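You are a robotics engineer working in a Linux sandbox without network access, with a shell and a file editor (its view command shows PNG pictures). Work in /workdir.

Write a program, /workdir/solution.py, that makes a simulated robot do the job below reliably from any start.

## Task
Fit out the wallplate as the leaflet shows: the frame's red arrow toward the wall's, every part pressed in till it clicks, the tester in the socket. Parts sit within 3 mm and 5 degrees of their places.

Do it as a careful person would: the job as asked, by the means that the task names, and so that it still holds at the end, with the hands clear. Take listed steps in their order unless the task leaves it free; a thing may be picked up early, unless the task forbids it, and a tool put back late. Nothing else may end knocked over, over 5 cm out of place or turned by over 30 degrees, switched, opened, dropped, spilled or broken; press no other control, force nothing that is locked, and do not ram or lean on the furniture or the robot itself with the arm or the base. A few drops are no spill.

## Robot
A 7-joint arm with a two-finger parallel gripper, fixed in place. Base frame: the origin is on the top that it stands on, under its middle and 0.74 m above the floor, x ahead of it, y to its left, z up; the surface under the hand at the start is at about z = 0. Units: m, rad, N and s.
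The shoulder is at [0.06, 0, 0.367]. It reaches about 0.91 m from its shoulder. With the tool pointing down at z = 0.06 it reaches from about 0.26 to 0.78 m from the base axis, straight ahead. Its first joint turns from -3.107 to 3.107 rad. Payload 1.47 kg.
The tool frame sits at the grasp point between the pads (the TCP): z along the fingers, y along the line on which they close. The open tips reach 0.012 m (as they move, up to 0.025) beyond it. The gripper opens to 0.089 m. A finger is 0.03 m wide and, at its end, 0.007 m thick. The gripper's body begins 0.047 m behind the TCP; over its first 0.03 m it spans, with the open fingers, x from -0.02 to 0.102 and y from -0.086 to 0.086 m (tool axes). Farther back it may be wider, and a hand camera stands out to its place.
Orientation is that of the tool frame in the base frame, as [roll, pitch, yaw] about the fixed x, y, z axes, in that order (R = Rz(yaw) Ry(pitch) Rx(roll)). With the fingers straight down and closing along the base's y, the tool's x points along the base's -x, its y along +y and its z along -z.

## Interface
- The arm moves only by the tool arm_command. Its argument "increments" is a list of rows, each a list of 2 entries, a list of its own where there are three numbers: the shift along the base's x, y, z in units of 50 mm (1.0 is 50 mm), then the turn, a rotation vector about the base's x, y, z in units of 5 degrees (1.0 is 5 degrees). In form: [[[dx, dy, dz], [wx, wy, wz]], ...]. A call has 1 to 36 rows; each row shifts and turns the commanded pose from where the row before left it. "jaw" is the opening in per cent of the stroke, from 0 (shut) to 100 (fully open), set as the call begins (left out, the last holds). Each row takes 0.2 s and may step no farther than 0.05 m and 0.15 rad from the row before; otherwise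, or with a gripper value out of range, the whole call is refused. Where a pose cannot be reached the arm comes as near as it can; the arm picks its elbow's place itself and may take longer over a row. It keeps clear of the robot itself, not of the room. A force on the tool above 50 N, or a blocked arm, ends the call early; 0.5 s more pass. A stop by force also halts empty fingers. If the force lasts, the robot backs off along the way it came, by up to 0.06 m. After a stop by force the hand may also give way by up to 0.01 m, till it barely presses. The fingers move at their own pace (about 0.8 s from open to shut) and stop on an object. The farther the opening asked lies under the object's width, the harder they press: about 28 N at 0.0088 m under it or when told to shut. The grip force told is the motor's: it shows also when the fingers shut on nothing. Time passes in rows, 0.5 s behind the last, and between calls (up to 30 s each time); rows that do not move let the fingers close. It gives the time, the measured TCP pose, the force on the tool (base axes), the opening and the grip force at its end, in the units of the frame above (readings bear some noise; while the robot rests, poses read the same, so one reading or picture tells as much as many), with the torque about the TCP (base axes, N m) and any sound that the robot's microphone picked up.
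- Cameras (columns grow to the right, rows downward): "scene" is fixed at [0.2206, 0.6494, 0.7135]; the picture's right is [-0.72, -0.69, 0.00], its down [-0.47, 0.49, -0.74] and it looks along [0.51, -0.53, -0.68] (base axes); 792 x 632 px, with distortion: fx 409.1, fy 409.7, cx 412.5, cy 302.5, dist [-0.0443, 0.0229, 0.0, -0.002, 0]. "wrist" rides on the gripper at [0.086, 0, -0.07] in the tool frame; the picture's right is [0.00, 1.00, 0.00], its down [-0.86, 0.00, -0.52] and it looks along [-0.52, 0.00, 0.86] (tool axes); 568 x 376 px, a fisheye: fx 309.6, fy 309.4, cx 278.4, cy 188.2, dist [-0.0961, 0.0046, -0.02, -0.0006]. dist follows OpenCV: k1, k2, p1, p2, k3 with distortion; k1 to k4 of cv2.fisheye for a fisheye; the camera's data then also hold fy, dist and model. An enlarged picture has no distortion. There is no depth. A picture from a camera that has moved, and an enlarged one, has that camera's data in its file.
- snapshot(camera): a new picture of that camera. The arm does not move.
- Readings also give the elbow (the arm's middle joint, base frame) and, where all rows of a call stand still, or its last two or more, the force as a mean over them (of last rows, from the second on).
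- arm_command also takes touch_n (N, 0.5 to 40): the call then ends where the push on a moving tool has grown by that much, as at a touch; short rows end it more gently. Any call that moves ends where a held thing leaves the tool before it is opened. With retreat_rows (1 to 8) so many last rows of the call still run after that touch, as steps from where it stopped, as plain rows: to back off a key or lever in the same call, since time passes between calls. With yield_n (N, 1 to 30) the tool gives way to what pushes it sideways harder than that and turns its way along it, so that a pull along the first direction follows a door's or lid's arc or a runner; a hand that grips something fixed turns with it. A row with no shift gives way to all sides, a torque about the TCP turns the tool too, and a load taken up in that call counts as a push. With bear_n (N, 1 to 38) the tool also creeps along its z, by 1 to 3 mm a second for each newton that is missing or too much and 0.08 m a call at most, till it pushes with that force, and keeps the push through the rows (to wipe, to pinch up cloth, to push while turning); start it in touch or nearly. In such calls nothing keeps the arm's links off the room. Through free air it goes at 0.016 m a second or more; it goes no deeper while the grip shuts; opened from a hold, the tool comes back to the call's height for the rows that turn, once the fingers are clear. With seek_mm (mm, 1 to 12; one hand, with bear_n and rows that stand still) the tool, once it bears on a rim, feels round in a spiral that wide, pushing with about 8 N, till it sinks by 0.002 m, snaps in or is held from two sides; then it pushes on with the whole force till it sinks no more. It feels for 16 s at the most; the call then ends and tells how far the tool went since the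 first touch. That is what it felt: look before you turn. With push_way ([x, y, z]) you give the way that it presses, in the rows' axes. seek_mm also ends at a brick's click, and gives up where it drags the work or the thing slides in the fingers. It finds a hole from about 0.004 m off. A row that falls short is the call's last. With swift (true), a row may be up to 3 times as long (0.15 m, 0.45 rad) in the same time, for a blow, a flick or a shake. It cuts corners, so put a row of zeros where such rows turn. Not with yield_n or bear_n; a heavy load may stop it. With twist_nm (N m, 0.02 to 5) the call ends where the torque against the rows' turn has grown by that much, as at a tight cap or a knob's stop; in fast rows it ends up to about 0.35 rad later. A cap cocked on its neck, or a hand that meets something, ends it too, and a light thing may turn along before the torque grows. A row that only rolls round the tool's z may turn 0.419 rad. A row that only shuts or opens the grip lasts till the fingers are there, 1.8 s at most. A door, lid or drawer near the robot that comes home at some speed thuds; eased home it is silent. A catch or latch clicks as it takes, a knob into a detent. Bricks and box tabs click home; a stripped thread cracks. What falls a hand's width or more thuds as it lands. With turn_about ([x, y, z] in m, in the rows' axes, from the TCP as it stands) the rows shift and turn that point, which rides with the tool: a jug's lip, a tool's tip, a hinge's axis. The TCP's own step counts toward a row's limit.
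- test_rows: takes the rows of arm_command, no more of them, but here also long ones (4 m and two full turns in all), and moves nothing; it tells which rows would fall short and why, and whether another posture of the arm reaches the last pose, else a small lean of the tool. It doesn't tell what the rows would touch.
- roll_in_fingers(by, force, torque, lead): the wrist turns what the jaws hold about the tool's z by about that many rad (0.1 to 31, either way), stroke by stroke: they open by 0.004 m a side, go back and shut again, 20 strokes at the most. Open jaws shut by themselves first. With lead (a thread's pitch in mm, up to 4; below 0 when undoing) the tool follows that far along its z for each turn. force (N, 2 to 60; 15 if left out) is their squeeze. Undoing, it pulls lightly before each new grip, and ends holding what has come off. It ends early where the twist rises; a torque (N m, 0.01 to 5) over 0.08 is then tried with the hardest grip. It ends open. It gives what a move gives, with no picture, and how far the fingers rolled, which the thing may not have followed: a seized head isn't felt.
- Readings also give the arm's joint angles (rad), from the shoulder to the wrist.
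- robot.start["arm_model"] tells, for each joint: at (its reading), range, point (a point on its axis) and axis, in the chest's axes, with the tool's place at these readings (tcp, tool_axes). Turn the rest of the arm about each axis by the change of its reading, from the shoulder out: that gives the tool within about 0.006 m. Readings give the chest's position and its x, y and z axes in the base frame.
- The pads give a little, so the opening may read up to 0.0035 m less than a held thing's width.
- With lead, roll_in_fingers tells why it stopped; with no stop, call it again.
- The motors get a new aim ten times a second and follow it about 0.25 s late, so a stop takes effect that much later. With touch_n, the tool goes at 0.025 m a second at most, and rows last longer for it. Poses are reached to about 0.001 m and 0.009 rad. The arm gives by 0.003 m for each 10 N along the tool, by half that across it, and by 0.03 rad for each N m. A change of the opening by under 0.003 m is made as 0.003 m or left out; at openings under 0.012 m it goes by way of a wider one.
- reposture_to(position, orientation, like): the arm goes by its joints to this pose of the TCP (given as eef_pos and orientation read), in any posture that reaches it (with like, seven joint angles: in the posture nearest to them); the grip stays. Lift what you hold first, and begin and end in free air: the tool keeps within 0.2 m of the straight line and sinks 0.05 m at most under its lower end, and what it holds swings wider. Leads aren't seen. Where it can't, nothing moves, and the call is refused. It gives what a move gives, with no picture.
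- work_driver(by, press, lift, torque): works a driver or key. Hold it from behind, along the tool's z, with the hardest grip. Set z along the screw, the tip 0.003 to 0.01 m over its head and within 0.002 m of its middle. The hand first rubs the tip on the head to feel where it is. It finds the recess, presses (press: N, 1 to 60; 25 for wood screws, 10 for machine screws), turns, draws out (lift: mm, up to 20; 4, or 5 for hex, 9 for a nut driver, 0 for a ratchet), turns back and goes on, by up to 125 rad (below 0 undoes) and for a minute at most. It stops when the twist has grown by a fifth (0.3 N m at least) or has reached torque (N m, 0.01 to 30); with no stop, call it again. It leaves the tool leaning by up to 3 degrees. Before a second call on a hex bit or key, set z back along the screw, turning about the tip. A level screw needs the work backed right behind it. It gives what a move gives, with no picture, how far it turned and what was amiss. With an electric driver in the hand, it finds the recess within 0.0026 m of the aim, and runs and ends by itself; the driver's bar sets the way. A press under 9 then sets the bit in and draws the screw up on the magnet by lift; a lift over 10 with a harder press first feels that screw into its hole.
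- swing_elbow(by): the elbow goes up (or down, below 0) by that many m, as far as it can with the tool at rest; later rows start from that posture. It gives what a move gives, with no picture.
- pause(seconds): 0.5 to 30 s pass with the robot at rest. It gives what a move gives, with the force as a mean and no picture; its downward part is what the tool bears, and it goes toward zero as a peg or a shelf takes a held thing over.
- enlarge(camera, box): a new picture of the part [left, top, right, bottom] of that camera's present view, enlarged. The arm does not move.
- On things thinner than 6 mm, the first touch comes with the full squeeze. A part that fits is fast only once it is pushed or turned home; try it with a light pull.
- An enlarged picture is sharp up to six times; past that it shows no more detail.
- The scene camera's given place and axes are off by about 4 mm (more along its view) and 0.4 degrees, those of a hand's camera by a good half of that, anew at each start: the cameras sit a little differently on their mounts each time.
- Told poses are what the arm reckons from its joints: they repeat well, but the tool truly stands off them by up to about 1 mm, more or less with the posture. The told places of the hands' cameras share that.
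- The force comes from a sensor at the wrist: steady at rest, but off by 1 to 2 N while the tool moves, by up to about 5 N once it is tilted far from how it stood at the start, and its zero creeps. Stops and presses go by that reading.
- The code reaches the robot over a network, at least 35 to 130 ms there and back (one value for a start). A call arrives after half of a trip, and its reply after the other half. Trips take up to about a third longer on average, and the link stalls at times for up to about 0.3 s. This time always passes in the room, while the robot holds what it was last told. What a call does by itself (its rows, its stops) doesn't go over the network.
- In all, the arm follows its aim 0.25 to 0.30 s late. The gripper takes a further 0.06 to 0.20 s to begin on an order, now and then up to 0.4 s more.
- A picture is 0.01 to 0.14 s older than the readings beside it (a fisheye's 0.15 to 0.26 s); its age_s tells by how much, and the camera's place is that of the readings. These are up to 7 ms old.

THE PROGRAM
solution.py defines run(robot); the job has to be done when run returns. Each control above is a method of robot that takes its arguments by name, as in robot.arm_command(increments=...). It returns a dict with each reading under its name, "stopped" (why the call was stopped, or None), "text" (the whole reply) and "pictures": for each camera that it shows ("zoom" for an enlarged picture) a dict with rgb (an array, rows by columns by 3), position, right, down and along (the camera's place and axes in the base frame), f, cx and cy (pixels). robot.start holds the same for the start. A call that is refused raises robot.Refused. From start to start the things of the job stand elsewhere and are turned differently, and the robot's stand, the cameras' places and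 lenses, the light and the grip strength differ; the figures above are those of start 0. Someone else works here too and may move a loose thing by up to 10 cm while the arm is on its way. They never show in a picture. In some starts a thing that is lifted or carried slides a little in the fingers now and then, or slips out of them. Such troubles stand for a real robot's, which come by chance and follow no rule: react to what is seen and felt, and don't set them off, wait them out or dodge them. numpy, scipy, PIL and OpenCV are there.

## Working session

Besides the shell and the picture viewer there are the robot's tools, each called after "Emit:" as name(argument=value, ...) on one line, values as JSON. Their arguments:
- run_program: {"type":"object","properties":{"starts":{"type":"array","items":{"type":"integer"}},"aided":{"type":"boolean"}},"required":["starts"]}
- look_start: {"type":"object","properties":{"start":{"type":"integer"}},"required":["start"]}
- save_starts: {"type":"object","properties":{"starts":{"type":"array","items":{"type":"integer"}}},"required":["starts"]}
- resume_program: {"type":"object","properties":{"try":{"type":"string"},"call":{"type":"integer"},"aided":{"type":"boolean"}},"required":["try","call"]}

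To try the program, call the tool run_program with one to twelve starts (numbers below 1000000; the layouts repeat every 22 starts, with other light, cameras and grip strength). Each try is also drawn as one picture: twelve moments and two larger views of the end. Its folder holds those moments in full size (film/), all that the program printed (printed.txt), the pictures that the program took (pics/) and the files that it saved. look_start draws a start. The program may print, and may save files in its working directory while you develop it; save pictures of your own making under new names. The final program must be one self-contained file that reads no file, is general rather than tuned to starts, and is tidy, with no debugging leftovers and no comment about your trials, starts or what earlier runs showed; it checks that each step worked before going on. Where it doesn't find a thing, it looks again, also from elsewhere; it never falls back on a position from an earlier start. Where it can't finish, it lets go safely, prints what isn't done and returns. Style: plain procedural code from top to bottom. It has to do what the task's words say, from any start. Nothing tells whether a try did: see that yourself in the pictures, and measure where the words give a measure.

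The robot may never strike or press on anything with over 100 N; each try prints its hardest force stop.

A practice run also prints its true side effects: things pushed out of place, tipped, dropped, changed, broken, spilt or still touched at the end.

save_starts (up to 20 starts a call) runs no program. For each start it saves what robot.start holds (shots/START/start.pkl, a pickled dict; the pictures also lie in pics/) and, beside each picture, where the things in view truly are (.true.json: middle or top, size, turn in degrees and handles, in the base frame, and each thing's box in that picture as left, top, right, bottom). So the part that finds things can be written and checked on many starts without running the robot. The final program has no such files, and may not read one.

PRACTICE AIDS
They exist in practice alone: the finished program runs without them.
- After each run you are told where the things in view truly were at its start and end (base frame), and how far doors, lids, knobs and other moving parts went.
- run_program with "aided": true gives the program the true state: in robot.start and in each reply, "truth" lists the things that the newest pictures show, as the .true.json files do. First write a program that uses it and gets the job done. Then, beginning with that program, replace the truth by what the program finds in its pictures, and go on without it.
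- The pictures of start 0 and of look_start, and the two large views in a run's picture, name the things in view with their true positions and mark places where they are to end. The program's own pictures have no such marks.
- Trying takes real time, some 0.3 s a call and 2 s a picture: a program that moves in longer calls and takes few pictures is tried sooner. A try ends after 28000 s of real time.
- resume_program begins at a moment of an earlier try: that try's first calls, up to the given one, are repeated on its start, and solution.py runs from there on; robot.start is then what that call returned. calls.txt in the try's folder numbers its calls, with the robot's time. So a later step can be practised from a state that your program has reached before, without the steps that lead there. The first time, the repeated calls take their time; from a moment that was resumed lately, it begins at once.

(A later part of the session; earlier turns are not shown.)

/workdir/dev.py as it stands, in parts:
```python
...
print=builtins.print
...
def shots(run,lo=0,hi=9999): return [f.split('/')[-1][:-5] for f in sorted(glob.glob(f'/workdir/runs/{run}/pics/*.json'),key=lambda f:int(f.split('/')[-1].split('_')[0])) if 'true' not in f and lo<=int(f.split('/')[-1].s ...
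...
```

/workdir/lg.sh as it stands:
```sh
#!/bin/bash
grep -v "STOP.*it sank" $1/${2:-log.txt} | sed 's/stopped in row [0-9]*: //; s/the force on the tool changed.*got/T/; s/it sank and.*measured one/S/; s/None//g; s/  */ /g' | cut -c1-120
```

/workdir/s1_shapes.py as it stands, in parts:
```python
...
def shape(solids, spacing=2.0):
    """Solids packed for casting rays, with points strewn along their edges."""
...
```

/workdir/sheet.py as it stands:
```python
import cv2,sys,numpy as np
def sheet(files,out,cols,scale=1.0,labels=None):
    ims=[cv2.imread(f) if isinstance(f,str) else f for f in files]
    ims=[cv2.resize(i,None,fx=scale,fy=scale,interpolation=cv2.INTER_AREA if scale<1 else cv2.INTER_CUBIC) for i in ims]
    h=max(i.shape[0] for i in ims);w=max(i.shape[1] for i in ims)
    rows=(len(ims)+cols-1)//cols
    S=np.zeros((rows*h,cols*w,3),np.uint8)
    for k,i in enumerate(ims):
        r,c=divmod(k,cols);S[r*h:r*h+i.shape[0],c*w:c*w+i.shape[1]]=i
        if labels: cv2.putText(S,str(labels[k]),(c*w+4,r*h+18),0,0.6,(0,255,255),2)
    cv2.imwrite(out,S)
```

Emit:
run_program(starts=[0,1,7,8,28,31,40,34,36,25,42,43], aided=true)

```text
start 0: the program ran to its end; ended at 1208 s after 759 calls; force stops 0; side effects: none; picture: runs/024_start0/film.png
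truly, at the start (base frame, m): grey support frame middle [0.365, 0.366, 0.006], turned 55.0 degrees; white switch module middle [0.636, 0.323, 0.011], turned 151.0 degrees; white switch module middle [0.276, 0.04, 0.011], turned -78.0 degrees; blue dimmer module middle [0.567, 0.091, 0.012], turned -8.0 degrees; yellow bell push module middle [0.678, 0.219, 0.011], turned 82.0 degrees; black aerial module middle [0.539, 0.566, 0.012], turned -22.0 degrees; red socket module middle [0.328, 0.244, 0.011], turned 116.0 degrees; white cover plate middle [0.384, -0.144, 0.006], turned -81.0 degrees; white dimmer knob middle [0.376, 0.048, 0.008], turned 77.0 degrees; orange socket tester middle [0.277, 0.179, 0.011], turned -176.0 degrees; leaflet middle [0.709, -0.02, 0.133], turned -137.0 degrees; blue adaptor middle [0.255, -0.184, 0.021], turned -135.0 degrees; pressure gauge middle [0.202, -0.117, 0.023], turned -135.0 degrees; long brown pipe middle [0.202, -0.237, 0.043], turned -135.0 degrees; short brown pipe middle [0.149, -0.184, 0.026], turned -135.0 degrees
truly, at the end (base frame, m): grey support frame middle [0.495, 0.184, 0.049], turned -135.0 degrees; white switch module middle [0.53, 0.184, 0.048], turned 45.0 degrees; white switch module middle [0.477, 0.166, 0.048], turned 45.0 degrees; blue dimmer module middle [0.494, 0.149, 0.054], turned 45.0 degrees; yellow bell push module middle [0.513, 0.202, 0.049], turned 45.0 degrees; black aerial module middle [0.495, 0.219, 0.053], turned 45.0 degrees; red socket module middle [0.46, 0.184, 0.048], turned -135.0 degrees; white cover plate middle [0.495, 0.184, 0.058], turned 45.0 degrees; white dimmer knob middle [0.494, 0.149, 0.073], turned 82.0 degrees; orange socket tester middle [0.46, 0.184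, 0.069], turned -135.0 degrees; leaflet middle [0.709, -0.02, 0.133], turned -137.0 degrees; pressure gauge middle [0.202, -0.117, 0.023], turned -135.0 degrees; blue adaptor middle [0.255, -0.184, 0.021], turned -135.0 degrees
Trouble with the blue part: the blue part slipped out of the fingers. @ 527
Trouble with the knob part: dev drop. @ 699
The wallplate is fitted out. @ 758
END call 759 t 1208 cpu 116 @ 759

start 1: the program ran to its end; ended at 2640 s after 1775 calls; force stops 0; side effects: none; picture: runs/024_start1/film.png
truly, at the start (base frame, m): grey support frame middle [0.723, 0.287, 0.006], turned -140.0 degrees; white switch module middle [0.497, 0.341, 0.011], turned 164.0 degrees; white switch module middle [0.385, 0.199, 0.011], turned -57.0 degrees; blue dimmer module middle [0.281, 0.219, 0.012], turned 117.0 degrees; yellow bell push module middle [0.655, 0.388, 0.011], turned 62.0 degrees; black aerial module middle [0.423, 0.26, 0.012], turned -6.0 degrees; red socket module middle [0.52, 0.514, 0.011], turned 96.0 degrees; white cover plate middle [0.463, -0.02, 0.006], turned -7.0 degrees; white dimmer knob middle [0.288, -0.026, 0.008], turned 3.0 degrees; orange socket tester middle [0.664, 0.119, 0.011], turned 116.0 degrees
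truly, at the end (base frame, m): grey support frame middle [0.566, 0.184, 0.049], turned -135.0 degrees; white switch module middle [0.548, 0.166, 0.048], turned -135.0 degrees; white switch module middle [0.601, 0.185, 0.048], turned -135.0 degrees; blue dimmer module middle [0.565, 0.149, 0.054], turned 45.0 degrees; yellow bell push module middle [0.583, 0.202, 0.049], turned 45.0 degrees; black aerial module middle [0.566, 0.219, 0.053], turned 45.0 degrees; red socket module middle [0.531, 0.184, 0.048], turned -135.0 degrees; white cover plate middle [0.566, 0.184, 0.058], turned 46.0 degrees; white dimmer knob middle [0.565, 0.149, 0.073], turned 14.0 degrees; orange socket tester middle [0.531, 0.184, 0.069], turned -135.0 degrees; leaflet middle [0.73, -0.064, 0.133], turned -138.0 degrees; pressure gauge middle [0.272, -0.117, 0.023], turned -135.0 degrees; blue adaptor middle [0.325, -0.184, 0.021], turned -135.0 degrees
Trouble with the black part: the black part slipped out of the fingers. @ 141
Trouble with the yellow part: the yellow part slipped out of the fingers. @ 257
Trouble with the white part: the white part slipped out of the fingers. @ 414
Trouble with the white part: the white part has slid in the fingers. @ 513
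Trouble with the red part: the red part slipped out of the fingers. @ 685
Trouble with the red part: the red part slipped out of the fingers. @ 774
Trouble with the cover part: the cover part slipped out of the fingers. @ 976
Trouble with the cover part: there is no place to look from. @ 1117
Trouble with the cover part: there is no place to look from. @ 1277
Trouble with the cover part: there is no place to look from. @ 1438
Trouble with the knob part: dev drop. @ 1643
The wallplate is fitted out. @ 1774
END call 1775 t 2640 cpu 338 @ 1775

start 7: the program ran to its end; ended at 1501 s after 925 calls; force stops 0; side effects: none; picture: runs/024_start7/film.png
truly, at the start (base frame, m): grey support frame middle [0.684, 0.297, 0.006], turned -141.0 degrees; white switch module middle [0.534, 0.557, 0.011], turned -163.0 degrees; white switch module middle [0.287, 0.128, 0.011], turned -98.0 degrees; blue dimmer module middle [0.357, 0.233, 0.012], turned -128.0 degrees; yellow bell push module middle [0.663, 0.43, 0.011], turned 133.0 degrees; black aerial module middle [0.547, 0.442, 0.012], turned -129.0 degrees; red socket module middle [0.651, 0.135, 0.011], turned 0.0 degrees; white cover plate middle [0.409, -0.026, 0.006], turned -110.0 degrees; white dimmer knob middle [0.358, -0.158, 0.008], turned 180.0 degrees; orange socket tester middle [0.421, 0.302, 0.011], turned 127.0 degrees; leaflet middle [0.703, -0.024, 0.133], turned -135.0 degrees
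truly, at the end (base frame, m): grey support frame middle [0.495, 0.184, 0.049], turned -135.0 degrees; white switch module middle [0.53, 0.184, 0.048], turned -136.0 degrees; white switch module middle [0.477, 0.166, 0.048], turned 45.0 degrees; blue dimmer module middle [0.495, 0.149, 0.054], turned -134.0 degrees; yellow bell push module middle [0.513, 0.202, 0.049], turned -135.0 degrees; black aerial module middle [0.495, 0.219, 0.053], turned -135.0 degrees; red socket module middle [0.46, 0.184, 0.048], turned -135.0 degrees; white cover plate middle [0.495, 0.184, 0.058], turned 46.0 degrees; white dimmer knob middle [0.495, 0.149, 0.073], turned 80.0 degrees; orange socket tester middle [0.46, 0.184, 0.069], turned -135.0 degrees; leaflet middle [0.703, -0.024, 0.133], turned -135.0 degrees; pressure gauge middle [0.202, -0.117, 0.023], turned -135.0 degrees; blue adaptor middle [0.255, -0.184, 0.021], turned -135.0 degrees
Trouble with the knob part: dev drop. @ 654
Trouble with the knob part: the fingers met something on their way to the knob part. @ 724
The wallplate is fitted out. @ 924
END call 925 t 1501 cpu 170 @ 925

start 8: the program ran to its end; ended at 1454 s after 949 calls; force stops 0; side effects: none; picture: runs/024_start8/film.png
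truly, at the start (base frame, m): grey support frame middle [0.774, 0.251, 0.006], turned -49.0 degrees; white switch module middle [0.742, 0.373, 0.011], turned 167.0 degrees; white switch module middle [0.508, 0.037, 0.011], turned -29.0 degrees; blue dimmer module middle [0.45, 0.317, 0.012], turned -53.0 degrees; yellow bell push module middle [0.644, 0.289, 0.011], turned -52.0 degrees; black aerial module middle [0.641, 0.386, 0.012], turned -60.0 degrees; red socket module middle [0.406, 0.376, 0.011], turned 108.0 degrees; white cover plate middle [0.402, -0.079, 0.006], turned 146.0 degrees; white dimmer knob middle [0.387, 0.094, 0.008], turned -75.0 degrees; orange socket tester middle [0.38, 0.213, 0.011], turned -59.0 degrees; pressure gauge middle [0.272, -0.117, 0.023], turned -135.0 degrees; leaflet middle [0.791, -0.002, 0.133], turned -136.0 degrees; white test cap middle [0.198, -0.064, 0.013], turned -135.0 degrees; blue adaptor middle [0.325, -0.184, 0.021], turned -135.0 degrees
truly, at the end (base frame, m): white switch module middle [0.601, 0.184, 0.048], turned 45.0 degrees; white switch module middle [0.548, 0.166, 0.048], turned 45.0 degrees; blue dimmer module middle [0.565, 0.149, 0.054], turned 45.0 degrees; yellow bell push module middle [0.583, 0.202, 0.049], turned 44.0 degrees; black aerial module middle [0.566, 0.219, 0.053], turned 45.0 degrees; red socket module middle [0.531, 0.184, 0.048], turned -135.0 degrees; white cover plate middle [0.566, 0.184, 0.058], turned -135.0 degrees; white dimmer knob middle [0.565, 0.149, 0.073], turned 0.0 degrees; orange socket tester middle [0.531, 0.184, 0.069], turned -135.0 degrees; leaflet middle [0.791, -0.002, 0.133], turned -136.0 degrees; pressure gauge middle [0.272, -0.117, 0.023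], turned -135.0 degrees
Trouble with the frame part: the frame part slipped out of the fingers. @ 123
Trouble with the yellow part: the yellow part slipped out of the fingers. @ 345
Trouble with the knob part: dev drop. @ 876
The wallplate is fitted out. @ 948
END call 949 t 1454 cpu 144 @ 949

start 28: the program ran to its end; ended at 1934 s after 1303 calls; force stops 0; side effects: none; picture: runs/024_start28/film.png
truly, at the start (base frame, m): grey support frame middle [0.684, 0.371, 0.006], turned 144.0 degrees; white switch module middle [0.648, 0.056, 0.011], turned -6.0 degrees; white switch module middle [0.231, -0.011, 0.011], turned 122.0 degrees; blue dimmer module middle [0.383, 0.232, 0.012], turned -75.0 degrees; yellow bell push module middle [0.824, 0.273, 0.011], turned -71.0 degrees; black aerial module middle [0.477, 0.361, 0.012], turned -85.0 degrees; red socket module middle [0.583, 0.312, 0.011], turned 178.0 degrees; white cover plate middle [0.453, -0.037, 0.006], turned -117.0 degrees; white dimmer knob middle [0.323, -0.08, 0.008], turned -53.0 degrees; orange socket tester middle [0.316, 0.065, 0.011], turned 176.0 degrees
truly, at the end (base frame, m): white switch module middle [0.565, 0.149, 0.048], turned 45.0 degrees; white switch module middle [0.513, 0.131, 0.048], turned 45.0 degrees; blue dimmer module middle [0.53, 0.114, 0.054], turned 45.0 degrees; yellow bell push module middle [0.548, 0.166, 0.049], turned 45.0 degrees; black aerial module middle [0.531, 0.184, 0.053], turned 45.0 degrees; red socket module middle [0.495, 0.148, 0.048], turned -135.0 degrees; white cover plate middle [0.53, 0.149, 0.058], turned -135.0 degrees; white dimmer knob middle [0.53, 0.114, 0.073], turned 175.0 degrees; orange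 socket tester middle [0.495, 0.148, 0.069], turned -135.0 degrees; leaflet middle [0.734, -0.061, 0.133], turned -136.0 degrees; pressure gauge middle [0.237, -0.152, 0.023], turned -135.0 degrees; blue adaptor middle [0.29, -0.219, 0.021], turned -135.0 degrees
Trouble with the blue part: the blue part slipped out of the fingers. @ 455
Trouble with the knob part: the knob part is not where it was left. @ 690
Trouble with the knob part: the knob part is not where it was left. @ 851
Trouble with the knob part: dev drop. @ 1051
The wallplate is fitted out. @ 1302
END call 1303 t 1934 cpu 273 @ 1303

start 31: the program ran to its end; ended at 1387 s after 862 calls; force stops 0; side effects: none; picture: runs/024_start31/film.png
truly, at the start (base frame, m): grey support frame middle [0.359, 0.228, 0.006], turned -18.0 degrees; white switch module middle [0.547, 0.426, 0.011], turned 83.0 degrees; white switch module middle [0.571, 0.031, 0.011], turned 147.0 degrees; blue dimmer module middle [0.274, 0.106, 0.012], turned 89.0 degrees; yellow bell push module middle [0.621, 0.244, 0.011], turned 129.0 degrees; black aerial module middle [0.698, 0.207, 0.012], turned -168.0 degrees; red socket module middle [0.668, 0.082, 0.011], turned 11.0 degrees; white cover plate middle [0.374, -0.156, 0.006], turned -48.0 degrees; white dimmer knob middle [0.565, -0.048, 0.008], turned 51.0 degrees; orange socket tester middle [0.399, -0.009, 0.011], turned -122.0 degrees
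truly, at the end (base frame, m): white switch module middle [0.53, 0.114, 0.048], turned 46.0 degrees; white switch module middle [0.477, 0.096, 0.048], turned 45.0 degrees; blue dimmer module middle [0.494, 0.078, 0.054], turned 45.0 degrees; yellow bell push module middle [0.513, 0.131, 0.049], turned 45.0 degrees; black aerial module middle [0.495, 0.148, 0.053], turned 45.0 degrees; red socket module middle [0.46, 0.113, 0.048], turned -134.0 degrees; white cover plate middle [0.495, 0.113, 0.058], turned 45.0 degrees; white dimmer knob middle [0.494, 0.078, 0.073], turned -157.0 degrees; orange socket tester middle [0.46, 0.113, 0.069], turned -134.0 degrees; leaflet middle [0.703, -0.094, 0.133], turned -135.0 degrees; pressure gauge middle [0.202, -0.187, 0.023], turned -135.0 degrees; blue adaptor middle [0.255, -0.254, 0.021], turned -135.0 degrees
Trouble with the red part: the red part slipped out of the fingers. @ 349
Trouble with the knob part: dev drop. @ 749
The wallplate is fitted out. @ 861
END call 862 t 1387 cpu 141 @ 862

start 40: the program ran to its end; ended at 35 s after 28 calls; force stops 0; side effects: none; picture: runs/024_start40/film.png
truly, at the start (base frame, m): grey support frame middle [0.476, 0.387, 0.006], turned 89.0 degrees; white switch module middle [0.36, 0.22, 0.011], turned 47.0 degrees; white switch module middle [0.285, -0.192, 0.011], turned 162.0 degrees; blue dimmer module middle [0.23, 0.153, 0.012], turned -38.0 degrees; yellow bell push module middle [0.596, 0.266, 0.011], turned -132.0 degrees; black aerial module middle [0.613, 0.138, 0.012], turned 11.0 degrees; red socket module middle [0.271, 0.284, 0.011], turned 24.0 degrees; white cover plate middle [0.331, -0.047, 0.006], turned -31.0 degrees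; white dimmer knob middle [0.278, 0.072, 0.008], turned 25.0 degrees; orange socket tester middle [0.164, 0.05, 0.011], turned -40.0 degrees; leaflet middle [0.673, -0.02, 0.133], turned -133.0 degrees; blue adaptor middle [0.184, -0.254, 0.021], turned -135.0 degrees; pressure gauge middle [0.131, -0.187, 0.023], turned -135.0 degrees
truly, at the end (base frame, m): grey support frame middle [0.476, 0.387, 0.006], turned 89.0 degrees; white switch module middle [0.36, 0.22, 0.011], turned 47.0 degrees; white switch module middle [0.285, -0.192, 0.011], turned 162.0 degrees; blue dimmer module middle [0.23, 0.153, 0.012], turned -38.0 degrees; yellow bell push module middle [0.596, 0.266, 0.011], turned -132.0 degrees; black aerial module middle [0.613, 0.138, 0.012], turned 11.0 degrees; red socket module middle [0.271, 0.284, 0.011], turned 24.0 degrees; white cover plate middle [0.331, -0.047, 0.006], turned -31.0 degrees; white dimmer knob middle [0.278, 0.072, 0.008], turned 25.0 degrees; orange socket tester middle [0.164, 0.05, 0.011], turned -40.0 degrees; leaflet middle [0.691, -0.072, 0.133], turned -147.0 degrees
Stopped: the wall could not be measured. Not fitted: frame, black, yellow, white, red, white, blue, cover, tester, knob @ 27
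END call 28 t 35 cpu 4 @ 28

start 34: the program ran to its end; ended at 18 s after 13 calls; force stops 0; side effects: wall plate leaflet is still touched; picture: runs/024_start34/film.png
truly, at the start (base frame, m): grey support frame middle [0.573, -0.289, 0.006], turned -151.0 degrees; white switch module middle [0.469, -0.107, 0.011], turned -14.0 degrees; white switch module middle [0.283, -0.081, 0.011], turned -111.0 degrees; blue dimmer module middle [0.389, -0.163, 0.012], turned -38.0 degrees; yellow bell push module middle [0.686, -0.444, 0.011], turned 116.0 degrees; black aerial module middle [0.558, -0.038, 0.012], turned 77.0 degrees; red socket module middle [0.372, -0.398, 0.011], turned 147.0 degrees; white cover plate middle [0.17, -0.338, 0.006], turned 173.0 degrees; white dimmer knob middle [0.326, -0.14, 0.008], turned 144.0 degrees; orange socket tester middle [0.037, -0.184, 0.011], turned 1.0 degrees
truly, at the end (base frame, m): grey support frame middle [0.573, -0.289, 0.006], turned -151.0 degrees; yellow bell push module middle [0.686, -0.444, 0.011], turned 116.0 degrees; red socket module middle [0.372, -0.398, 0.011], turned 147.0 degrees; white cover plate middle [0.17, -0.338, 0.006], turned 173.0 degrees; white dimmer knob middle [0.326, -0.14, 0.008], turned 144.0 degrees; orange socket tester middle [0.037, -0.184, 0.011], turned 1.0 degrees; leaflet middle [0.418, -0.651, 0.163], turned 179.0 degrees
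Stopped: the arm fell short of its aim. Not fitted: frame, black, yellow, white, red, white, blue, cover, tester, knob @ 12
END call 13 t 18 cpu 2 @ 13

start 36: the program ran to its end; ended at 1224 s after 741 calls; force stops 0; side effects: none; picture: runs/024_start36/film.png
truly, at the start (base frame, m): grey support frame middle [0.732, 0.196, 0.006], turned -23.0 degrees; white switch module middle [0.735, 0.389, 0.011], turned 33.0 degrees; white switch module middle [0.271, 0.061, 0.011], turned 162.0 degrees; blue dimmer module middle [0.365, 0.268, 0.012], turned -99.0 degrees; yellow bell push module middle [0.634, 0.419, 0.011], turned 158.0 degrees; black aerial module middle [0.622, 0.27, 0.012], turned 105.0 degrees; red socket module middle [0.442, 0.284, 0.011], turned 143.0 degrees; white cover plate middle [0.412, -0.084, 0.006], turned -123.0 degrees; white dimmer knob middle [0.35, 0.086, 0.008], turned 34.0 degrees; orange socket tester middle [0.19, -0.008, 0.011], turned -5.0 degrees
truly, at the end (base frame, m): grey support frame middle [0.53, 0.149, 0.049], turned -135.0 degrees; white switch module middle [0.565, 0.149, 0.048], turned 46.0 degrees; white switch module middle [0.513, 0.131, 0.048], turned 44.0 degrees; blue dimmer module middle [0.53, 0.114, 0.054], turned 45.0 degrees; yellow bell push module middle [0.548, 0.167, 0.049], turned 45.0 degrees; black aerial module middle [0.53, 0.184, 0.053], turned 45.0 degrees; red socket module middle [0.495, 0.148, 0.048], turned -134.0 degrees; white cover plate middle [0.53, 0.149, 0.058], turned -135.0 degrees; white dimmer knob middle [0.53, 0.114, 0.073], turned -86.0 degrees; orange socket tester middle [0.495, 0.148, 0.069], turned -134.0 degrees; leaflet middle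 [0.745, -0.057, 0.133], turned -135.0 degrees; pressure gauge middle [0.237, -0.152, 0.023], turned -135.0 degrees; blue adaptor middle [0.29, -0.219, 0.021], turned -135.0 degrees
Trouble with the knob part: dev drop. @ 628
The wallplate is fitted out. @ 740
END call 741 t 1224 cpu 103 @ 741

start 25: the program ran to its end; ended at 1373 s after 902 calls; force stops 0; side effects: none; picture: runs/024_start25/film.png
truly, at the start (base frame, m): grey support frame middle [0.651, -0.278, 0.006], turned 15.0 degrees; white switch module middle [0.589, -0.401, 0.011], turned 61.0 degrees; white switch module middle [0.406, -0.41, 0.011], turned -102.0 degrees; blue dimmer module middle [0.336, -0.185, 0.012], turned 109.0 degrees; yellow bell push module middle [0.659, -0.149, 0.011], turned -28.0 degrees; black aerial module middle [0.565, -0.114, 0.012], turned -156.0 degrees; red socket module middle [0.77, -0.389, 0.011], turned -108.0 degrees; white cover plate middle [0.21, -0.369, 0.006], turned -82.0 degrees; white dimmer knob middle [0.2, -0.125, 0.008], turned -107.0 degrees; orange socket tester middle [0.478, -0.289, 0.015], turned -108.0 degrees; blue adaptor middle [0.05, -0.36, 0.021], turned 180.0 degrees; long brown pipe middle [-0.025, -0.36, 0.043], turned 180.0 degrees; pressure gauge middle [0.06, -0.275, 0.023], turned 180.0 degrees; short brown pipe middle [-0.025, -0.285, 0.026], turned 180.0 degrees; white test cap middle [0.045, -0.185, 0.013], turned 180.0 degrees; orange strainer washer middle [-0.025, -0.215, 0.008], turned 180.0 degrees
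truly, at the end (base frame, m): white switch module middle [0.505, -0.294, 0.048], turned 0.0 degrees; white switch module middle [0.455, -0.27, 0.048], turned 0.0 degrees; blue dimmer module middle [0.455, -0.294, 0.054], turned 0.0 degrees; yellow bell push module middle [0.505, -0.27, 0.049], turned 0.0 degrees; black aerial module middle [0.505, -0.246, 0.053], turned 1.0 degrees; red socket module middle [0.455, -0.246, 0.048], turned 180.0 degrees; white cover plate middle [0.48, -0.27, 0.058], turned -1.0 degrees; white dimmer knob middle [0.455, -0.294, 0.073], turned -37.0 degrees; orange socket tester middle [0.455, -0.246, 0.069], turned 180.0 degrees; leaflet middle [0.48, -0.564, 0.133], turned 180.0 degrees; pressure gauge middle [0.06, -0.275, 0.023], turned 180.0 degrees
Trouble with the knob part: dev drop. @ 730
The wallplate is fitted out. @ 901
END call 902 t 1373 cpu 150 @ 902

start 42: the program ran to its end; ended at 4544 s after 3170 calls; force stops 0; side effects: none; picture: runs/024_start42/film.png
truly, at the start (base frame, m): grey support frame middle [0.661, -0.303, 0.006], turned 164.0 degrees; white switch module middle [0.789, -0.274, 0.011], turned -117.0 degrees; white switch module middle [0.324, -0.271, 0.011], turned 108.0 degrees; blue dimmer module middle [0.271, -0.19, 0.012], turned -152.0 degrees; yellow bell push module middle [0.662, -0.141, 0.011], turned -26.0 degrees; black aerial module middle [0.774, -0.133, 0.012], turned -84.0 degrees; red socket module middle [0.488, -0.334, 0.011], turned 12.0 degrees; white cover plate middle [0.195, -0.337, 0.006], turned -61.0 degrees; white dimmer knob middle [0.509, -0.092, 0.008], turned 123.0 degrees; orange socket tester middle [0.359, -0.129, 0.011], turned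 158.0 degrees; pressure gauge middle [0.06, -0.225, 0.023], turned -180.0 degrees; white test cap middle [0.045, -0.135, 0.013], turned -180.0 degrees; blue adaptor middle [0.05, -0.31, 0.021], turned -180.0 degrees
truly, at the end (base frame, m): white switch module middle [0.455, -0.22, 0.048], turned 0.0 degrees; white switch module middle [0.505, -0.244, 0.048], turned 0.0 degrees; blue dimmer module middle [0.455, -0.245, 0.054], turned 0.0 degrees; yellow bell push module middle [0.505, -0.22, 0.049], turned 0.0 degrees; black aerial module middle [0.505, -0.195, 0.053], turned 0.0 degrees; red socket module middle [0.455, -0.196, 0.048], turned -180.0 degrees; white cover plate middle [0.48, -0.22, 0.058], turned 0.0 degrees; orange socket tester middle [0.455, -0.196, 0.069], turned -180.0 degrees; short brown pipe middle [-0.025, -0.235, 0.026], turned -180.0 degrees; long brown pipe middle [-0.025, -0.31, 0.043], turned -180.0 degrees; orange strainer washer middle [-0.025, -0.165, 0.008], turned -180.0 degrees; pressure gauge middle [0.053, -0.219, 0.023], turned -175.0 degrees; white test cap middle [0.045, -0.135, 0.013], turned -180.0 degrees; black union gasket middle [-0.105, -0.125, 0.006], turned -180.0 degrees; blue adaptor middle [0.05, -0.31, 0.021], turned -180.0 degrees; brown union tail middle [-0.185, -0.125, 0.018], turned -180.0 degrees
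Trouble with the black part: the black part slipped out of the fingers. @ 128
Trouble with the yellow part: the yellow part slipped out of the fingers. @ 278
Trouble with the knob part: dev drop. @ 749
Trouble with the knob part: the knob part was not found. @ 1070
Trouble with the knob part: the knob part was not found. @ 1402
Trouble with the knob part: the knob part is not where it was left. @ 1618
Trouble with the knob part: the knob part is not where it was left. @ 1776
Trouble with the knob part: the knob part was not found. @ 2084
Trouble with the knob part: there is no way to take the knob part. @ 2313
Trouble with the knob part: the knob part was not found. @ 2631
Trouble with the knob part: the knob part was not found. @ 2941
Trouble with the knob part: there is no way to take the knob part. @ 3169
Stopped: the knob part did not click home. Not fitted: knob @ 3169
END call 3170 t 4544 cpu 499 @ 3170

start 43: the program ran to its end; ended at 1443 s after 940 calls; force stops 0; side effects: none; picture: runs/024_start43/film.png
truly, at the start (base frame, m): grey support frame middle [0.238, -0.689, 0.006], turned -77.0 degrees; white switch module middle [0.353, -0.608, 0.011], turned 105.0 degrees; white switch module middle [0.296, -0.223, 0.011], turned 104.0 degrees; blue dimmer module middle [0.2, -0.324, 0.012], turned 65.0 degrees; yellow bell push module middle [0.502, -0.584, 0.011], turned -18.0 degrees; black aerial module middle [0.404, -0.524, 0.012], turned 27.0 degrees; red socket module middle [0.26, -0.42, 0.011], turned -180.0 degrees; white cover plate middle [-0.018, -0.409, 0.006], turned 141.0 degrees; white dimmer knob middle [0.057, -0.19, 0.008], turned 147.0 degrees; orange socket tester middle [0.125, -0.287, 0.011],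 turned 12.0 degrees; leaflet middle [-0.035, -0.693, 0.133], turned 134.0 degrees
truly, at the end (base frame, m): white switch module middle [0.184, -0.53, 0.048], turned 135.0 degrees; white switch module middle [0.166, -0.477, 0.048], turned -45.0 degrees; blue dimmer module middle [0.149, -0.494, 0.054], turned -45.0 degrees; yellow bell push module middle [0.202, -0.513, 0.049], turned -45.0 degrees; black aerial module middle [0.219, -0.495, 0.053], turned -44.0 degrees; red socket module middle [0.184, -0.46, 0.048], turned 135.0 degrees; white cover plate middle [0.184, -0.495, 0.058], turned 135.0 degrees; white dimmer knob middle [0.149, -0.494, 0.073], turned 166.0 degrees; orange socket tester middle [0.184, -0.46, 0.069], turned 135.0 degrees; leaflet middle [-0.035, -0.693, 0.133], turned 134.0 degrees; pressure gauge middle [-0.117, -0.202, 0.023], turned 135.0 degrees
Trouble with the tester part: the tester part has slid in the fingers. @ 659
Trouble with the knob part: dev drop. @ 786
The wallplate is fitted out. @ 939
END call 940 t 1443 cpu 149 @ 940
```

```bash
cd /workdir; cat runs/024_start40/log.txt runs/024_start34/log.txt | cut -c1-250; python3 - <<'E'
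from dev import *
ims=[]
for s in (40,34):
    run=f'024_start{s}';S=shots(run);print(S)
    for n in [n for n in S if n!='000_wrist'][:6]:
        i=cv2.imread(f'runs/{run}/pics/{n}.png');k=400/i.shape[0];i=cv2.resize(i,None,fx=k,fy=k,interpolation=cv2.INTER_AREA)[:400,:600]
        ims.append(np.pad(i,((0,400-i.shape[0]),(0,600-i.shape[1]),(0,0))))
sheet([ims[k] for k in (0,1,2)]+ims[6:9],'tmp/a.png',3)
E
```

```text
wall [896.7 192.6  52.5] [-0.03 -0.02 94.21] 0.2 0.04 [ 0.4 -0.7  0.8] [-0.03 -0.14  0.13]
Stopped: the wall could not be measured. Not fitted: frame, black, yellow, white, red, white, blue, cover, tester, knob
END call 28 t 35 cpu 4
Stopped: the arm fell short of its aim. Not fitted: frame, black, yellow, white, red, white, blue, cover, tester, knob
END call 13 t 18 cpu 2
['000_wrist', '000_scene', '009_wrist', '012_zoom', '018_zoom', '024_zoom', '027_zoom', '032_zoom']
['000_wrist', '000_scene', '009_wrist', '012_zoom']
```

View /workdir/tmp/a.png

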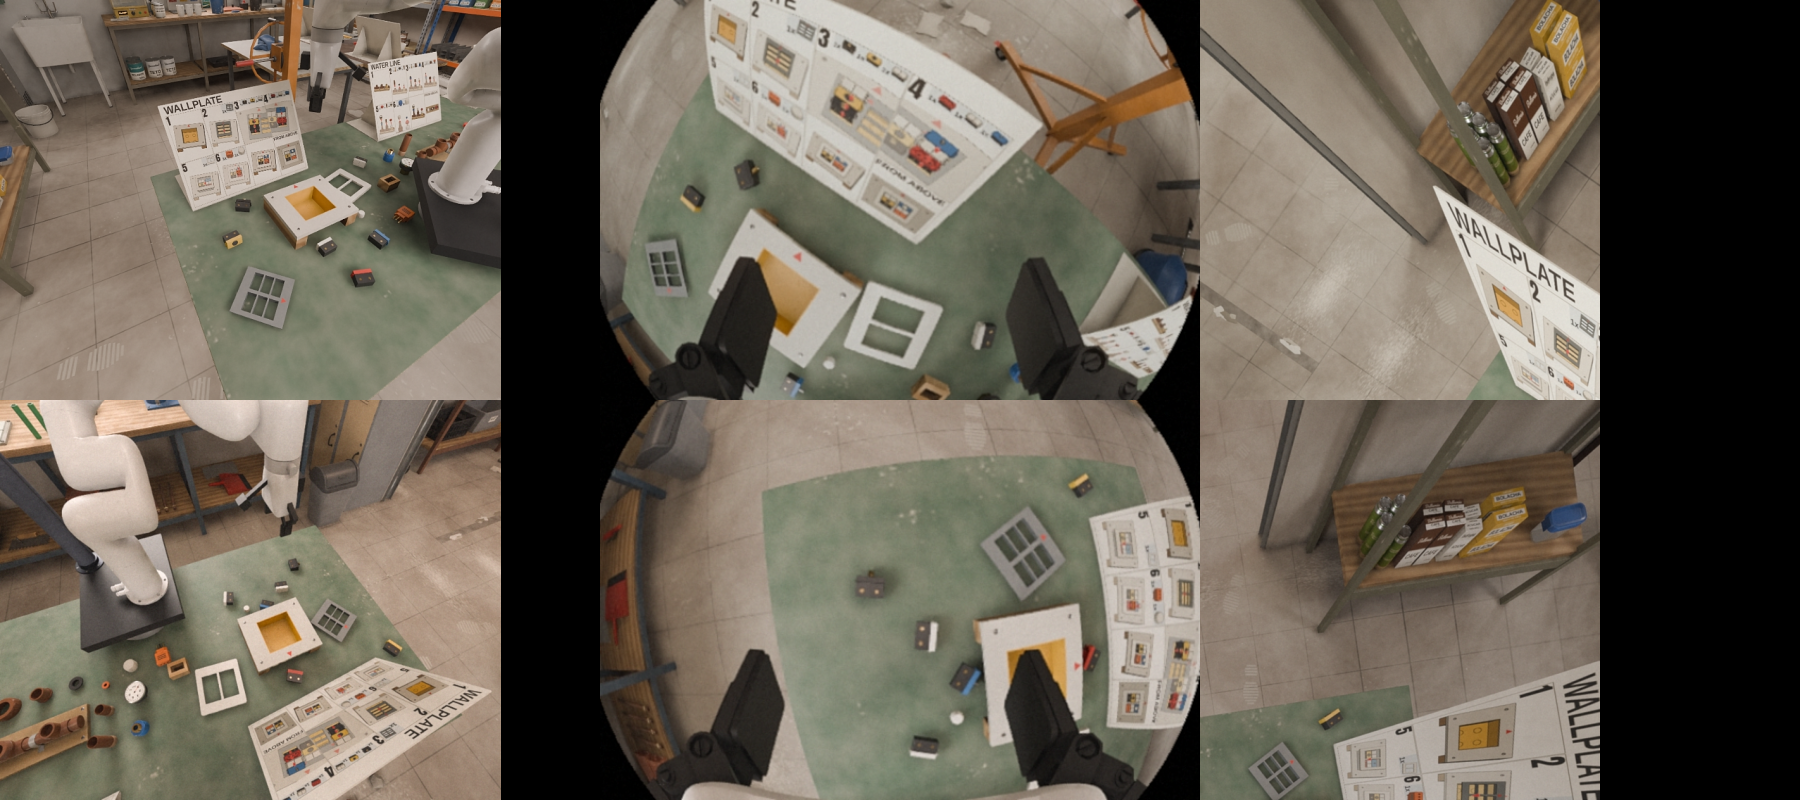

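```bash
cd /workdir && ./lg.sh runs/024_start42 | sed -n '/STEP 9/,$p' | grep -v "survey\|strange\|identify knob knob -\|identify knob knob 0\.[012]" | cut -c1-110 | head -70; echo; ./lg.sh runs/024_start28 | sed -n '/STEP 9/,$p' | grep -v "survey\|strange\|identify knob knob -" | cut -c1-110 | head -80
```

```text
STEP 9 knob call 728 t 1172 cpu 143
 identify knob knob 0.91 [508.7 -92.5 0.1] [ 0. 0. -3.]
 margin 29
 cost 0.5
 move True 0.5 lean 0 0 gap 36 [ 455. -245. 65.]
 last 0.9 [-0.2 0.2 -0. ]
 picked 19.7 of 20 [-0.3 -0.5 0.4] bias [1.4 0.3 0.5] [0. 0.7 0. ] 0.82
 hold 0.96 [-2.4 0.2 1.8] [ 0.1 -1.6 0. ]
 DROP -2 10 30
Trouble with the knob part: dev drop.
 REFUSED 753 reposture_to it found no way ther [-0.91 -0.26 -0. 2.4 -0.02 0.99 0.53] [-1.27 -0.67 0. 2.56 0. 1
 rims [([467.5, -220.0], 0.95), ([515.0, -242.5], 0.94), ([495.0, -242.5], 0.91), ([447.5, -222.5], 0.83)]
 REFUSED 835 reposture_to it found no way ther [-1.69 0.25 1.28 2.73 0.34 -0.17 -1.1 ] [-2.22 0.25 1.88 3.01 0
 REFUSED 837 reposture_to it found no way ther [-1.32 -0.1 0.78 3.04 -0.15 -0.58 0.14] [-1.84 0.4 1.47 3. 0.49
 REFUSED 839 reposture_to it found no way ther [-1.32 0.07 0.82 3.03 0.01 -0.7 -0. ] [-1.46 0.55 1.06 2.99 0.4
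 faint 0.42 [ 476.1 -221.5 72.6] [ 69. -75. -71.]
 faint 0.47 [ 523.7 -242.5 66.9] [ 72. -70. -67.]
 faint 0.48 [ 502.5 -243.1 66.5] [ 71. -69. -68.]
 identify knob knob 0.36 [ 39.8 -140.5 0.1] [ 0. -0. -0.]
 identify knob knob 0.45 [ 740.4 -443.2 10.1] [ 8. 125. 122.]
 identify knob knob 0.4 [ 22.8 -216.9 10.1] [76. 60. 59.]
 identify knob knob 0.37 [ 61.3 -210. 10.1] [89. 24. 24.]
 identify knob knob 0.33 [ 44.9 -234. 10.1] [64. 79. 77.]
 REFUSED 1065 reposture_to it found no way ther [-1.51 -0.47 -0.45 2.32 -2.2 -0.85 -0.5 ] [-1.5 -0.44 -0.56 2.
Trouble with the knob part: the knob part was not found.
 REFUSED 1076 reposture_to it found no way ther [-1.49 -0.48 -0.43 2.33 -2.2 -0.77 -0.36] [-1.43 -0.54 -0.28 2
 REFUSED 1078 reposture_to it found no way ther [-1.57 -0.53 -0.17 2.43 -1.36 -0.17 -0.32] [-1.35 -0.61 -0.14 
 REFUSED 1080 reposture_to it found no way ther [-1.43 -0.6 -0.08 2.49 -0.65 0.56 -0.18] [-1.27 -0.67 0. 2.56 
 rims [([467.5, -222.5], 0.97), ([495.0, -245.0], 0.96), ([447.5, -222.5], 0.95), ([515.0, -245.0], 0.94)]
 faint 0.55 [ 466.3 -214. 67. ] [90. -1. -1.]
 faint 0.48 [ 495.1 -244.8 60.1] [ 0. -1. -2.]
 faint 0.41 [ 446.1 -215.9 68.8] [84. -1. -1.]
 identify knob knob 0.38 [ 357.1 -424. 10.1] [ 36. -107. -105.]
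 identify knob knob 0.4 [ 23.2 -216.3 10.1] [76. 60. 59.]
 identify knob knob 0.53 [ 48.6 -221. 10.1] [ 67. -75. -74.]
 identify knob knob 0.41 [ 753.2 -444.1 10.1] [ 6. -125. -123.]
 REFUSED 1387 reposture_to it found no way ther [-1.57 -0.49 0.26 2.33 0.64 1.26 1.03] [-1.52 -0.73 -0.01 2.22
 REFUSED 1397 reposture_to it found no way ther [-1.48 -0.47 -0.45 2.32 -2.19 -0.85 -0.08] [-1.5 -0.44 -0.56 2
Trouble with the knob part: the knob part was not found.
 REFUSED 1408 reposture_to it found no way ther [-1.49 -0.48 -0.42 2.32 -2.2 -0.77 -0.37] [-1.43 -0.55 -0.28 2
 REFUSED 1410 reposture_to it found no way ther [-1.62 -0.53 -0.13 2.44 -1.31 -0.19 -0.35] [-1.35 -0.61 -0.14 
 REFUSED 1412 reposture_to it found no way ther [-1.44 -0.61 -0.06 2.49 -0.65 0.56 -0.19] [-1.27 -0.67 0. 2.56
 rims [([515.0, -242.5], 0.96), ([495.0, -245.0], 0.95), ([445.0, -222.5], 0.89), ([467.5, -225.0], 0.88)]
 faint 0.4 [ 524.4 -244.5 68.5] [ 67. -75. -73.]
 faint 0.4 [ 495.8 -243.4 60.4] [0. 0. 1.]
 faint 0.39 [ 445. -214.4 67.6] [90. 0. 0.]
 identify knob knob 0.33 [ 357.5 -424.1 10.1] [ 35. -107. -106.]
 identify knob knob 0.41 [ 746. -443.6 10.1] [ 3. 127. 125.]
 identify knob knob 0.32 [ 749.6 -445.4 10.1] [ 14. 121. 119.]
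 identify knob knob 0.89 [ 91.8 -220.2 10.1] [ 75. -62. -61.]
 margin 0
 margin 27
 cost 6.1
 move False 3.8 lean 42 42 gap [ 122. -301. 10.]
 down [10.2 -3.8 19.9]
Trouble with the knob part: the knob part is not where it was left.
 rims [([495.0, -242.5], 0.98), ([467.5, -222.5], 0.98), ([515.0, -242.5], 0.98), ([445.0, -222.5], 0.97)]
 faint 0.37 [ 495.2 -242. 62.1] [ 0. -2. 1.]
 faint 0.56 [ 459.9 -220.7 67. ] [64. 65. 72.]
 faint 0.47 [ 523.2 -244.7 70.5] [ 72. -71. -68.]
 identify knob knob 0.6 [ 75.6 -227.8 10.1] [74. 63. 62.]
 margin 0
 margin 44
 cost 8.2
 move False 3.8 lean 42 42 gap [ 154. -294. 10.]
 down [ 0.7 -1.5 -3.5]
 dragged [ 1. -2.2 -20.2]
Trouble with the knob part: the knob part is not where it was left.
 rims [([515.0, -242.5], 0.98), ([465.0, -222.5], 0.97), ([495.0, -242.5], 0.96), ([445.0, -222.5], 0.96)]
 faint 0.38 [ 509.8 -240.2 69.3] [81. 47. 47.]

STEP 9 knob call 674 t 1045 cpu 150
 identify knob knob 0.85 [322. -79.5 0.1] [ 0. 0. -6.]
 margin 26
 cost 10.6
 move False 2.1 lean 15 15 gap [ 409. -103. 0.]
 down [ 0.9 -0. -0.8]
 dragged [ -1.4 1.5 -15.5]
 identify knob knob 0.0 [385.9 -77.4 10.1] [81. 50. 49.]
Trouble with the knob part: the knob part is not where it was left.
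 rims [([522.5, 140.0], 0.96), ([570.0, 157.5], 0.94), ([555.0, 142.5], 0.93), ([507.5, 125.0], 0.87)]
 faint 0.5 [526.6 145.6 70.7] [ 88. -33. -31.]
 faint 0.48 [571.7 155.9 60.5] [ 0. -0. 3.]
 faint 0.45 [546.9 135.5 74.5] [ 42. 103. 100.]
 identify knob knob 0.0 [307. -60.7 10.1] [ 85. -38. -37.]
 identify knob knob 0.88 [374.7 -72.1 10.1] [89. 21. 21.]
 margin 0
 margin 5
 margin 23
 cost 6.0
 move False 0.4 lean 15 15 gap [462. -48. 10.]
 down [ 0.2 -0.4 -0.6]
 dragged [ -0.7 -2.2 -20.1]
 identify knob knob 0.0 [459.3 -76.6 10.1] [73. 64. 63.]
Trouble with the knob part: the knob part is not where it was left.
 identify knob knob 0.13 [626.5 15.4 81.9] [ 32. -129. -90.]
 rims [([522.5, 137.5], 0.98), ([507.5, 125.0], 0.95), ([572.5, 155.0], 0.93), ([560.0, 142.5], 0.93)]
 faint 0.52 [515. 142.9 68.1] [85. 35. 35.]
 faint 0.52 [501.5 118.8 68.8] [ 37. 99. 106.]
 faint 0.54 [577.7 162.8 68. ] [ 86. -33. -32.]
 identify knob knob 0.93 [395.9 -62.1 10.1] [90. 16. 16.]
 margin 0
 margin 5
 margin 28
 cost 5.9
 move False 5.9 lean 55 36 gap 36 [ 438. -160. 7.]
 last 0.57 [ 0.4 0.4 -0. ]
 identify knob knob 0.55 [396.5 -61.3 10.1] [90. 16. 16.]
 picked 19.6 of 20 [ 0.4 0.3 -0.6] bias [-0.3 -0. 0.3] [-0. -1.3 0. ] 0.9
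 hold 0.83 [-1.4 0.1 -0.2] [-0.1 -0.4 -0. ]
 set [-0.2 -0.3 1. ]
 identify knob knob 0.9 [ 434.9 -159.6 0.1] [ 0. 0. -1.]
 margin 31
 cost -0.3
 move True -0.3 lean 15 15 gap 36 [530. 113. 65.]
 last 0.75 [-0.2 0.3 -0. ]
 picked 19.9 of 20 [0.2 0.1 0.3] bias [-0.4 0.2 1. ] [ 0.1 0.7 -0.1] 0.79
 hold 0.96 [-1.3 -0.2 1.4] [-0. -0.5 0.1]
 DROP -54 18 0
Trouble with the knob part: dev drop.
 identify knob knob 0.53 [541.9 110.5 72.3] [69. 30. 43.]
 rims [([555.0, 142.5], 0.97), ([570.0, 157.5], 0.96), ([550.0, 105.0], 0.91), ([522.5, 140.0], 0.9)]
 faint 0.52 [550.7 149.2 68.2] [84. 39. 38.]
 faint 0.38 [567.3 162.9 77.9] [85. 36. 36.]
 faint 0.7 [541. 111.3 75.2] [81. 35. 37.]
 margin 0
 margin 31
 cost 1.3
 move False 1.3 lean 0 5 gap 36 [446. 294. 10.]
 last 0.52 [ 0.1 -0.1 -0. ]
 identify knob knob 0.54 [541. 111.3 75.2] [81. 34. 36.]
 picked 19.6 of 20 [ 0.1 -0.2 -0. ] bias [-1.6 0.3 1.3] [ 0. -0.6 0.1] 0.81
 hold 0.86 [-0.5 -0.2 0.5] [-0. -0.2 0. ]
 set [ 0.2 -0.3 0.5]
 identify knob knob 0.83 [446.9 292.7 10.1] [ 29. -112. -110.]
 margin 0
 margin 3
 margin 5
 margin 6
 cost 4.9
 move False 4.9 lean 55 36 gap 36 [495. 348. 9.]
 last 0.57 [ 0.1 -0.2 -0. ]
 identify knob knob 0.55 [446.4 292.7 10.1] [ 29. -112. -110.]
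 picked 19.6 of 20 [-0.4 0.3 -0.4] bias [-0.6 0.2 0.4] [ 0. -1.1 0. ] 0.9
 hold 0.75 [-1.5 0. 0.3] [ 0. -0.6 -0.1]
 set [ 0.7 -0.1 0. ]
 identify knob knob 0.8 [493.9 346.2 0.1] [0. 0. 0.]
 margin 29
 cost -1.2
 move True -1.2 lean 0 0 gap 36 [530. 113. 65.]
 last 0.95 [-0.5 -0.3 -0. ]
```

```bash
cd /workdir && ./lg.sh runs/024_start1 | sed -n '/STEP 7/,/STEP 8/p' | grep -v "survey" | cut -c1-110 | head -70; echo; for s in 0 1 7 8 31 36 25 43; do echo == $s; ./lg.sh runs/024_start$s | sed -n '/DROP/,$p' | grep "rims\|faint\|identify knob knob 0.[3-9]\|Troub\|move\|dragged" | cut -c1-100; done
```

```text
STEP 7 cover call 959 t 1498 cpu 218
 identify cover cover 0.93 [462.9 -19.5 11. ] [ -0. 0. 173.]
 cost 0.8
 move True 0.8 lean 0 0 gap 22.2 [565. 184. 64.]
 last 0.89 [ 0.1 0.1 -0. ]
 picked 6.0 of 6.2 [-0.1 -0.3 -0.3] bias [-0.2 0.1 0.3] [-0.1 -0.2 0.5] 0.84
Trouble with the cover part: the cover part slipped out of the fingers.
 STOP 977 arm_command the held thing left the tool; the commanded pose is now the measured one
 strange []
 identify cover cover 0.0 [416.9 -18.6 11. ] [ -0. -0. 131.]
 identify cover cover 0.0 [822.4 116.1 11. ] [0. 0. 3.]
 identify cover cover 0.0 [ 543.4 -143.4 11. ] [ 0. 0. 83.]
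 identify cover cover 0.0 [740.3 81.2 11. ] [ 0. -0. 78.]
 identify cover cover 0.0 [ 218.6 -127.2 11. ] [-0. 0. 61.]
 identify cover cover 0.0 [ 354.8 -328.5 11. ] [ 0. 0. 178.]
 identify cover cover 0.0 [ 0.7 -89.2 11. ] [-0. -0. 57.]
 strange []
 strange [0.093]
 identify cover cover 0.19 [812.9 75.7 54.7] [-18. -30. -42.]
 strange [0.054]
 identify cover cover 0.17 [ 591.8 -144.3 47.4] [-12. -33. 43.]
Trouble with the cover part: there is no place to look from.
 strange []
 identify cover cover 0.0 [432. -0. 11.] [ 0. -0. 136.]
 identify cover cover 0.0 [822. 116.3 11. ] [-0. -0. 4.]
 identify cover cover 0.0 [ 543.9 -137.7 11. ] [ 0. 0. 77.]
 identify cover cover 0.0 [256. -86.1 11. ] [ 0. 0. 24.]
 identify cover cover 0.0 [ 354.3 -328.9 11. ] [ -0. 0. 177.]
 identify cover cover 0.0 [ -1.5 -88.5 11. ] [ 0. 0. 143.]
 identify cover cover 0.0 [424.4 135.6 11. ] [ 0. 0. 135.]
 strange []
 strange [0.1]
 identify cover cover 0.14 [813.4 74.1 53.4] [ -8. -31. -132.]
 strange [0.063]
 identify cover cover 0.17 [ 582.2 -132.6 62.5] [-13. -33. -47.]
Trouble with the cover part: there is no place to look from.
 strange []
 identify cover cover 0.0 [432.7 0.8 11. ] [ 0. 0. 134.]
 identify cover cover 0.0 [812.9 123.4 11. ] [ -0. -0. 170.]
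 identify cover cover 0.0 [ 541.9 -141.3 11. ] [ 0. 0. -8.]
 identify cover cover 0.0 [ 218.6 -113.5 11. ] [-0. -0. 47.]
 identify cover cover 0.0 [ 352.9 -329.1 11. ] [ 0. 0. 177.]
 identify cover cover 0.0 [ -63.2 -101.7 11. ] [ 0. -0. 163.]
 strange []
 strange [0.098]
 identify cover cover 0.14 [804.8 76.4 55.2] [-15. -34. -39.]
 strange [0.062]
 identify cover cover 0.23 [ 582.5 -132.9 57.2] [-11. -33. -47.]
Trouble with the cover part: there is no place to look from.
 strange [0.013 0.012]
 identify cover cover 0.55 [566.5 185.3 69.2] [ 0. 0. 45.]
 down 6.7
 push 20 [-4. 2.4 28.4] 0
 STOP 1504 arm_command the held thing left the tool; the commanded pose is now the measured one
 push 20 [-1.6 2.3 23.9] 1
 STOP 1507 arm_command the held thing left the tool; the commanded pose is now the measured one
STEP 8 tester call 1510 t 2242 cpu 303

== 0
Trouble with the knob part: dev drop.
 identify knob knob 0.79 [494.4 149.4 66.9] [ -2. -1. -15.]
== 1
Trouble with the knob part: dev drop.
 rims [([522.5, 125.0], 0.99), ([590.0, 177.5], 0.96), ([605.0, 192.5], 0.96), ([555.0, 175.0], 0.88
 faint 0.82 [523.4 125.4 52.2] [-0. 0. 1.]
 move False 6.1 lean 31 32 gap 30.2 [470. 22. 0.]
 identify knob knob 0.83 [470.8 21.9 0.1] [-0. -0. -1.]
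 move True 0.7 lean 0 0 gap 36 [565. 149. 64.]
== 7
Trouble with the knob part: dev drop.
 identify knob knob 0.56 [514.2 158.2 72.9] [ 22. -120. -117.]
 move False 4.1 lean 3 3 gap 27 [425. 343. 10.]
Trouble with the knob part: the fingers met something on their way to the knob part.
 identify knob knob 0.5 [514.9 158.3 73.1] [ 22. -122. -114.]
 rims [([512.5, 165.0], 0.97), ([537.5, 192.5], 0.89), ([492.5, 177.5], 0.79), ([472.5, 160.0], 0.79
 faint 0.74 [514.8 158.6 73.1] [ 17. -117. -120.]
 move False 2.2 lean 30 30 gap 30 [375. 293. 10.]
 identify knob knob 0.47 [514.5 157.7 73.1] [ 16. -118. -120.]
 identify knob knob 0.83 [373.8 293.6 10.1] [ 16. -120. -118.]
 move False 5.7 lean 55 36 gap 36 [410. 355. 7.]
 identify knob knob 0.9 [411.9 353.9 0.1] [-0. 0. 10.]
 move True -0.3 lean 0 0 gap 36 [494. 150. 65.]
== 8
Trouble with the knob part: dev drop.
 identify knob knob 0.65 [584.1 163.3 63.8] [ 1. -10. -25.]
 move True 3.5 lean 7 8 gap 27 [565. 149. 65.]
== 31
Trouble with the knob part: dev drop.
 rims [([527.5, 77.5], 0.99), ([522.5, 107.5], 0.91), ([535.0, 120.0], 0.91), ([472.5, 87.5], 0.82)]
 faint 0.61 [527.7 76.8 64.2] [0. 0. 1.]
 move True 1.3 lean 0 0 gap 30 [494. 79. 64.]
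== 36
Trouble with the knob part: dev drop.
 rims [([462.5, 100.0], 0.98), ([570.0, 157.5], 0.95), ([522.5, 140.0], 0.95), ([555.0, 142.5], 0.92
 faint 0.68 [465. 102.7 53.3] [ 1. -0. 11.]
 move True 3.4 lean 0 1 gap 27 [530. 114. 64.]
== 25
Trouble with the knob part: dev drop.
 rims [([467.5, -270.0], 0.96), ([492.5, -305.0], 0.96), ([515.0, -292.5], 0.93), ([447.5, -272.5], 
 faint 0.4 [ 476.2 -270.7 71.8] [ 69. -71. -70.]
 faint 0.7 [ 498.7 -309.9 73.5] [ 51. -91. -92.]
 move False 7.8 lean 45 45 gap 30 [ 298. -335. 9.]
 identify knob knob 0.9 [ 296.3 -333.8 0.1] [-0. 0. -2.]
 move True 0.7 lean 15 15 gap 36 [ 455. -294. 65.]
== 43
Trouble with the knob part: dev drop.
 identify knob knob 0.69 [ 144.4 -495.5 73.3] [ 82. -22. -38.]
 move False 2.4 lean 8 8 gap 30 [ 8. -406. 11.]
 identify knob knob 0.4 [ 135.9 -507.3 75.1] [-89. 40. -24.]
 identify knob knob 0.74 [ 19.8 -409.7 10.1] [ 67. -75. -74.]
 move False 5.7 lean 55 36 gap 36 [ 15. -408. 7.]
 identify knob knob 0.54 [ 19.6 -408.9 10.1] [ 67. -75. -74.]
 identify knob knob 0.91 [ 13. -408.3 0.1] [-0. 0. -7.]
 move True 0.6 lean 15 15 gap 36 [ 149. -495. 65.]
```

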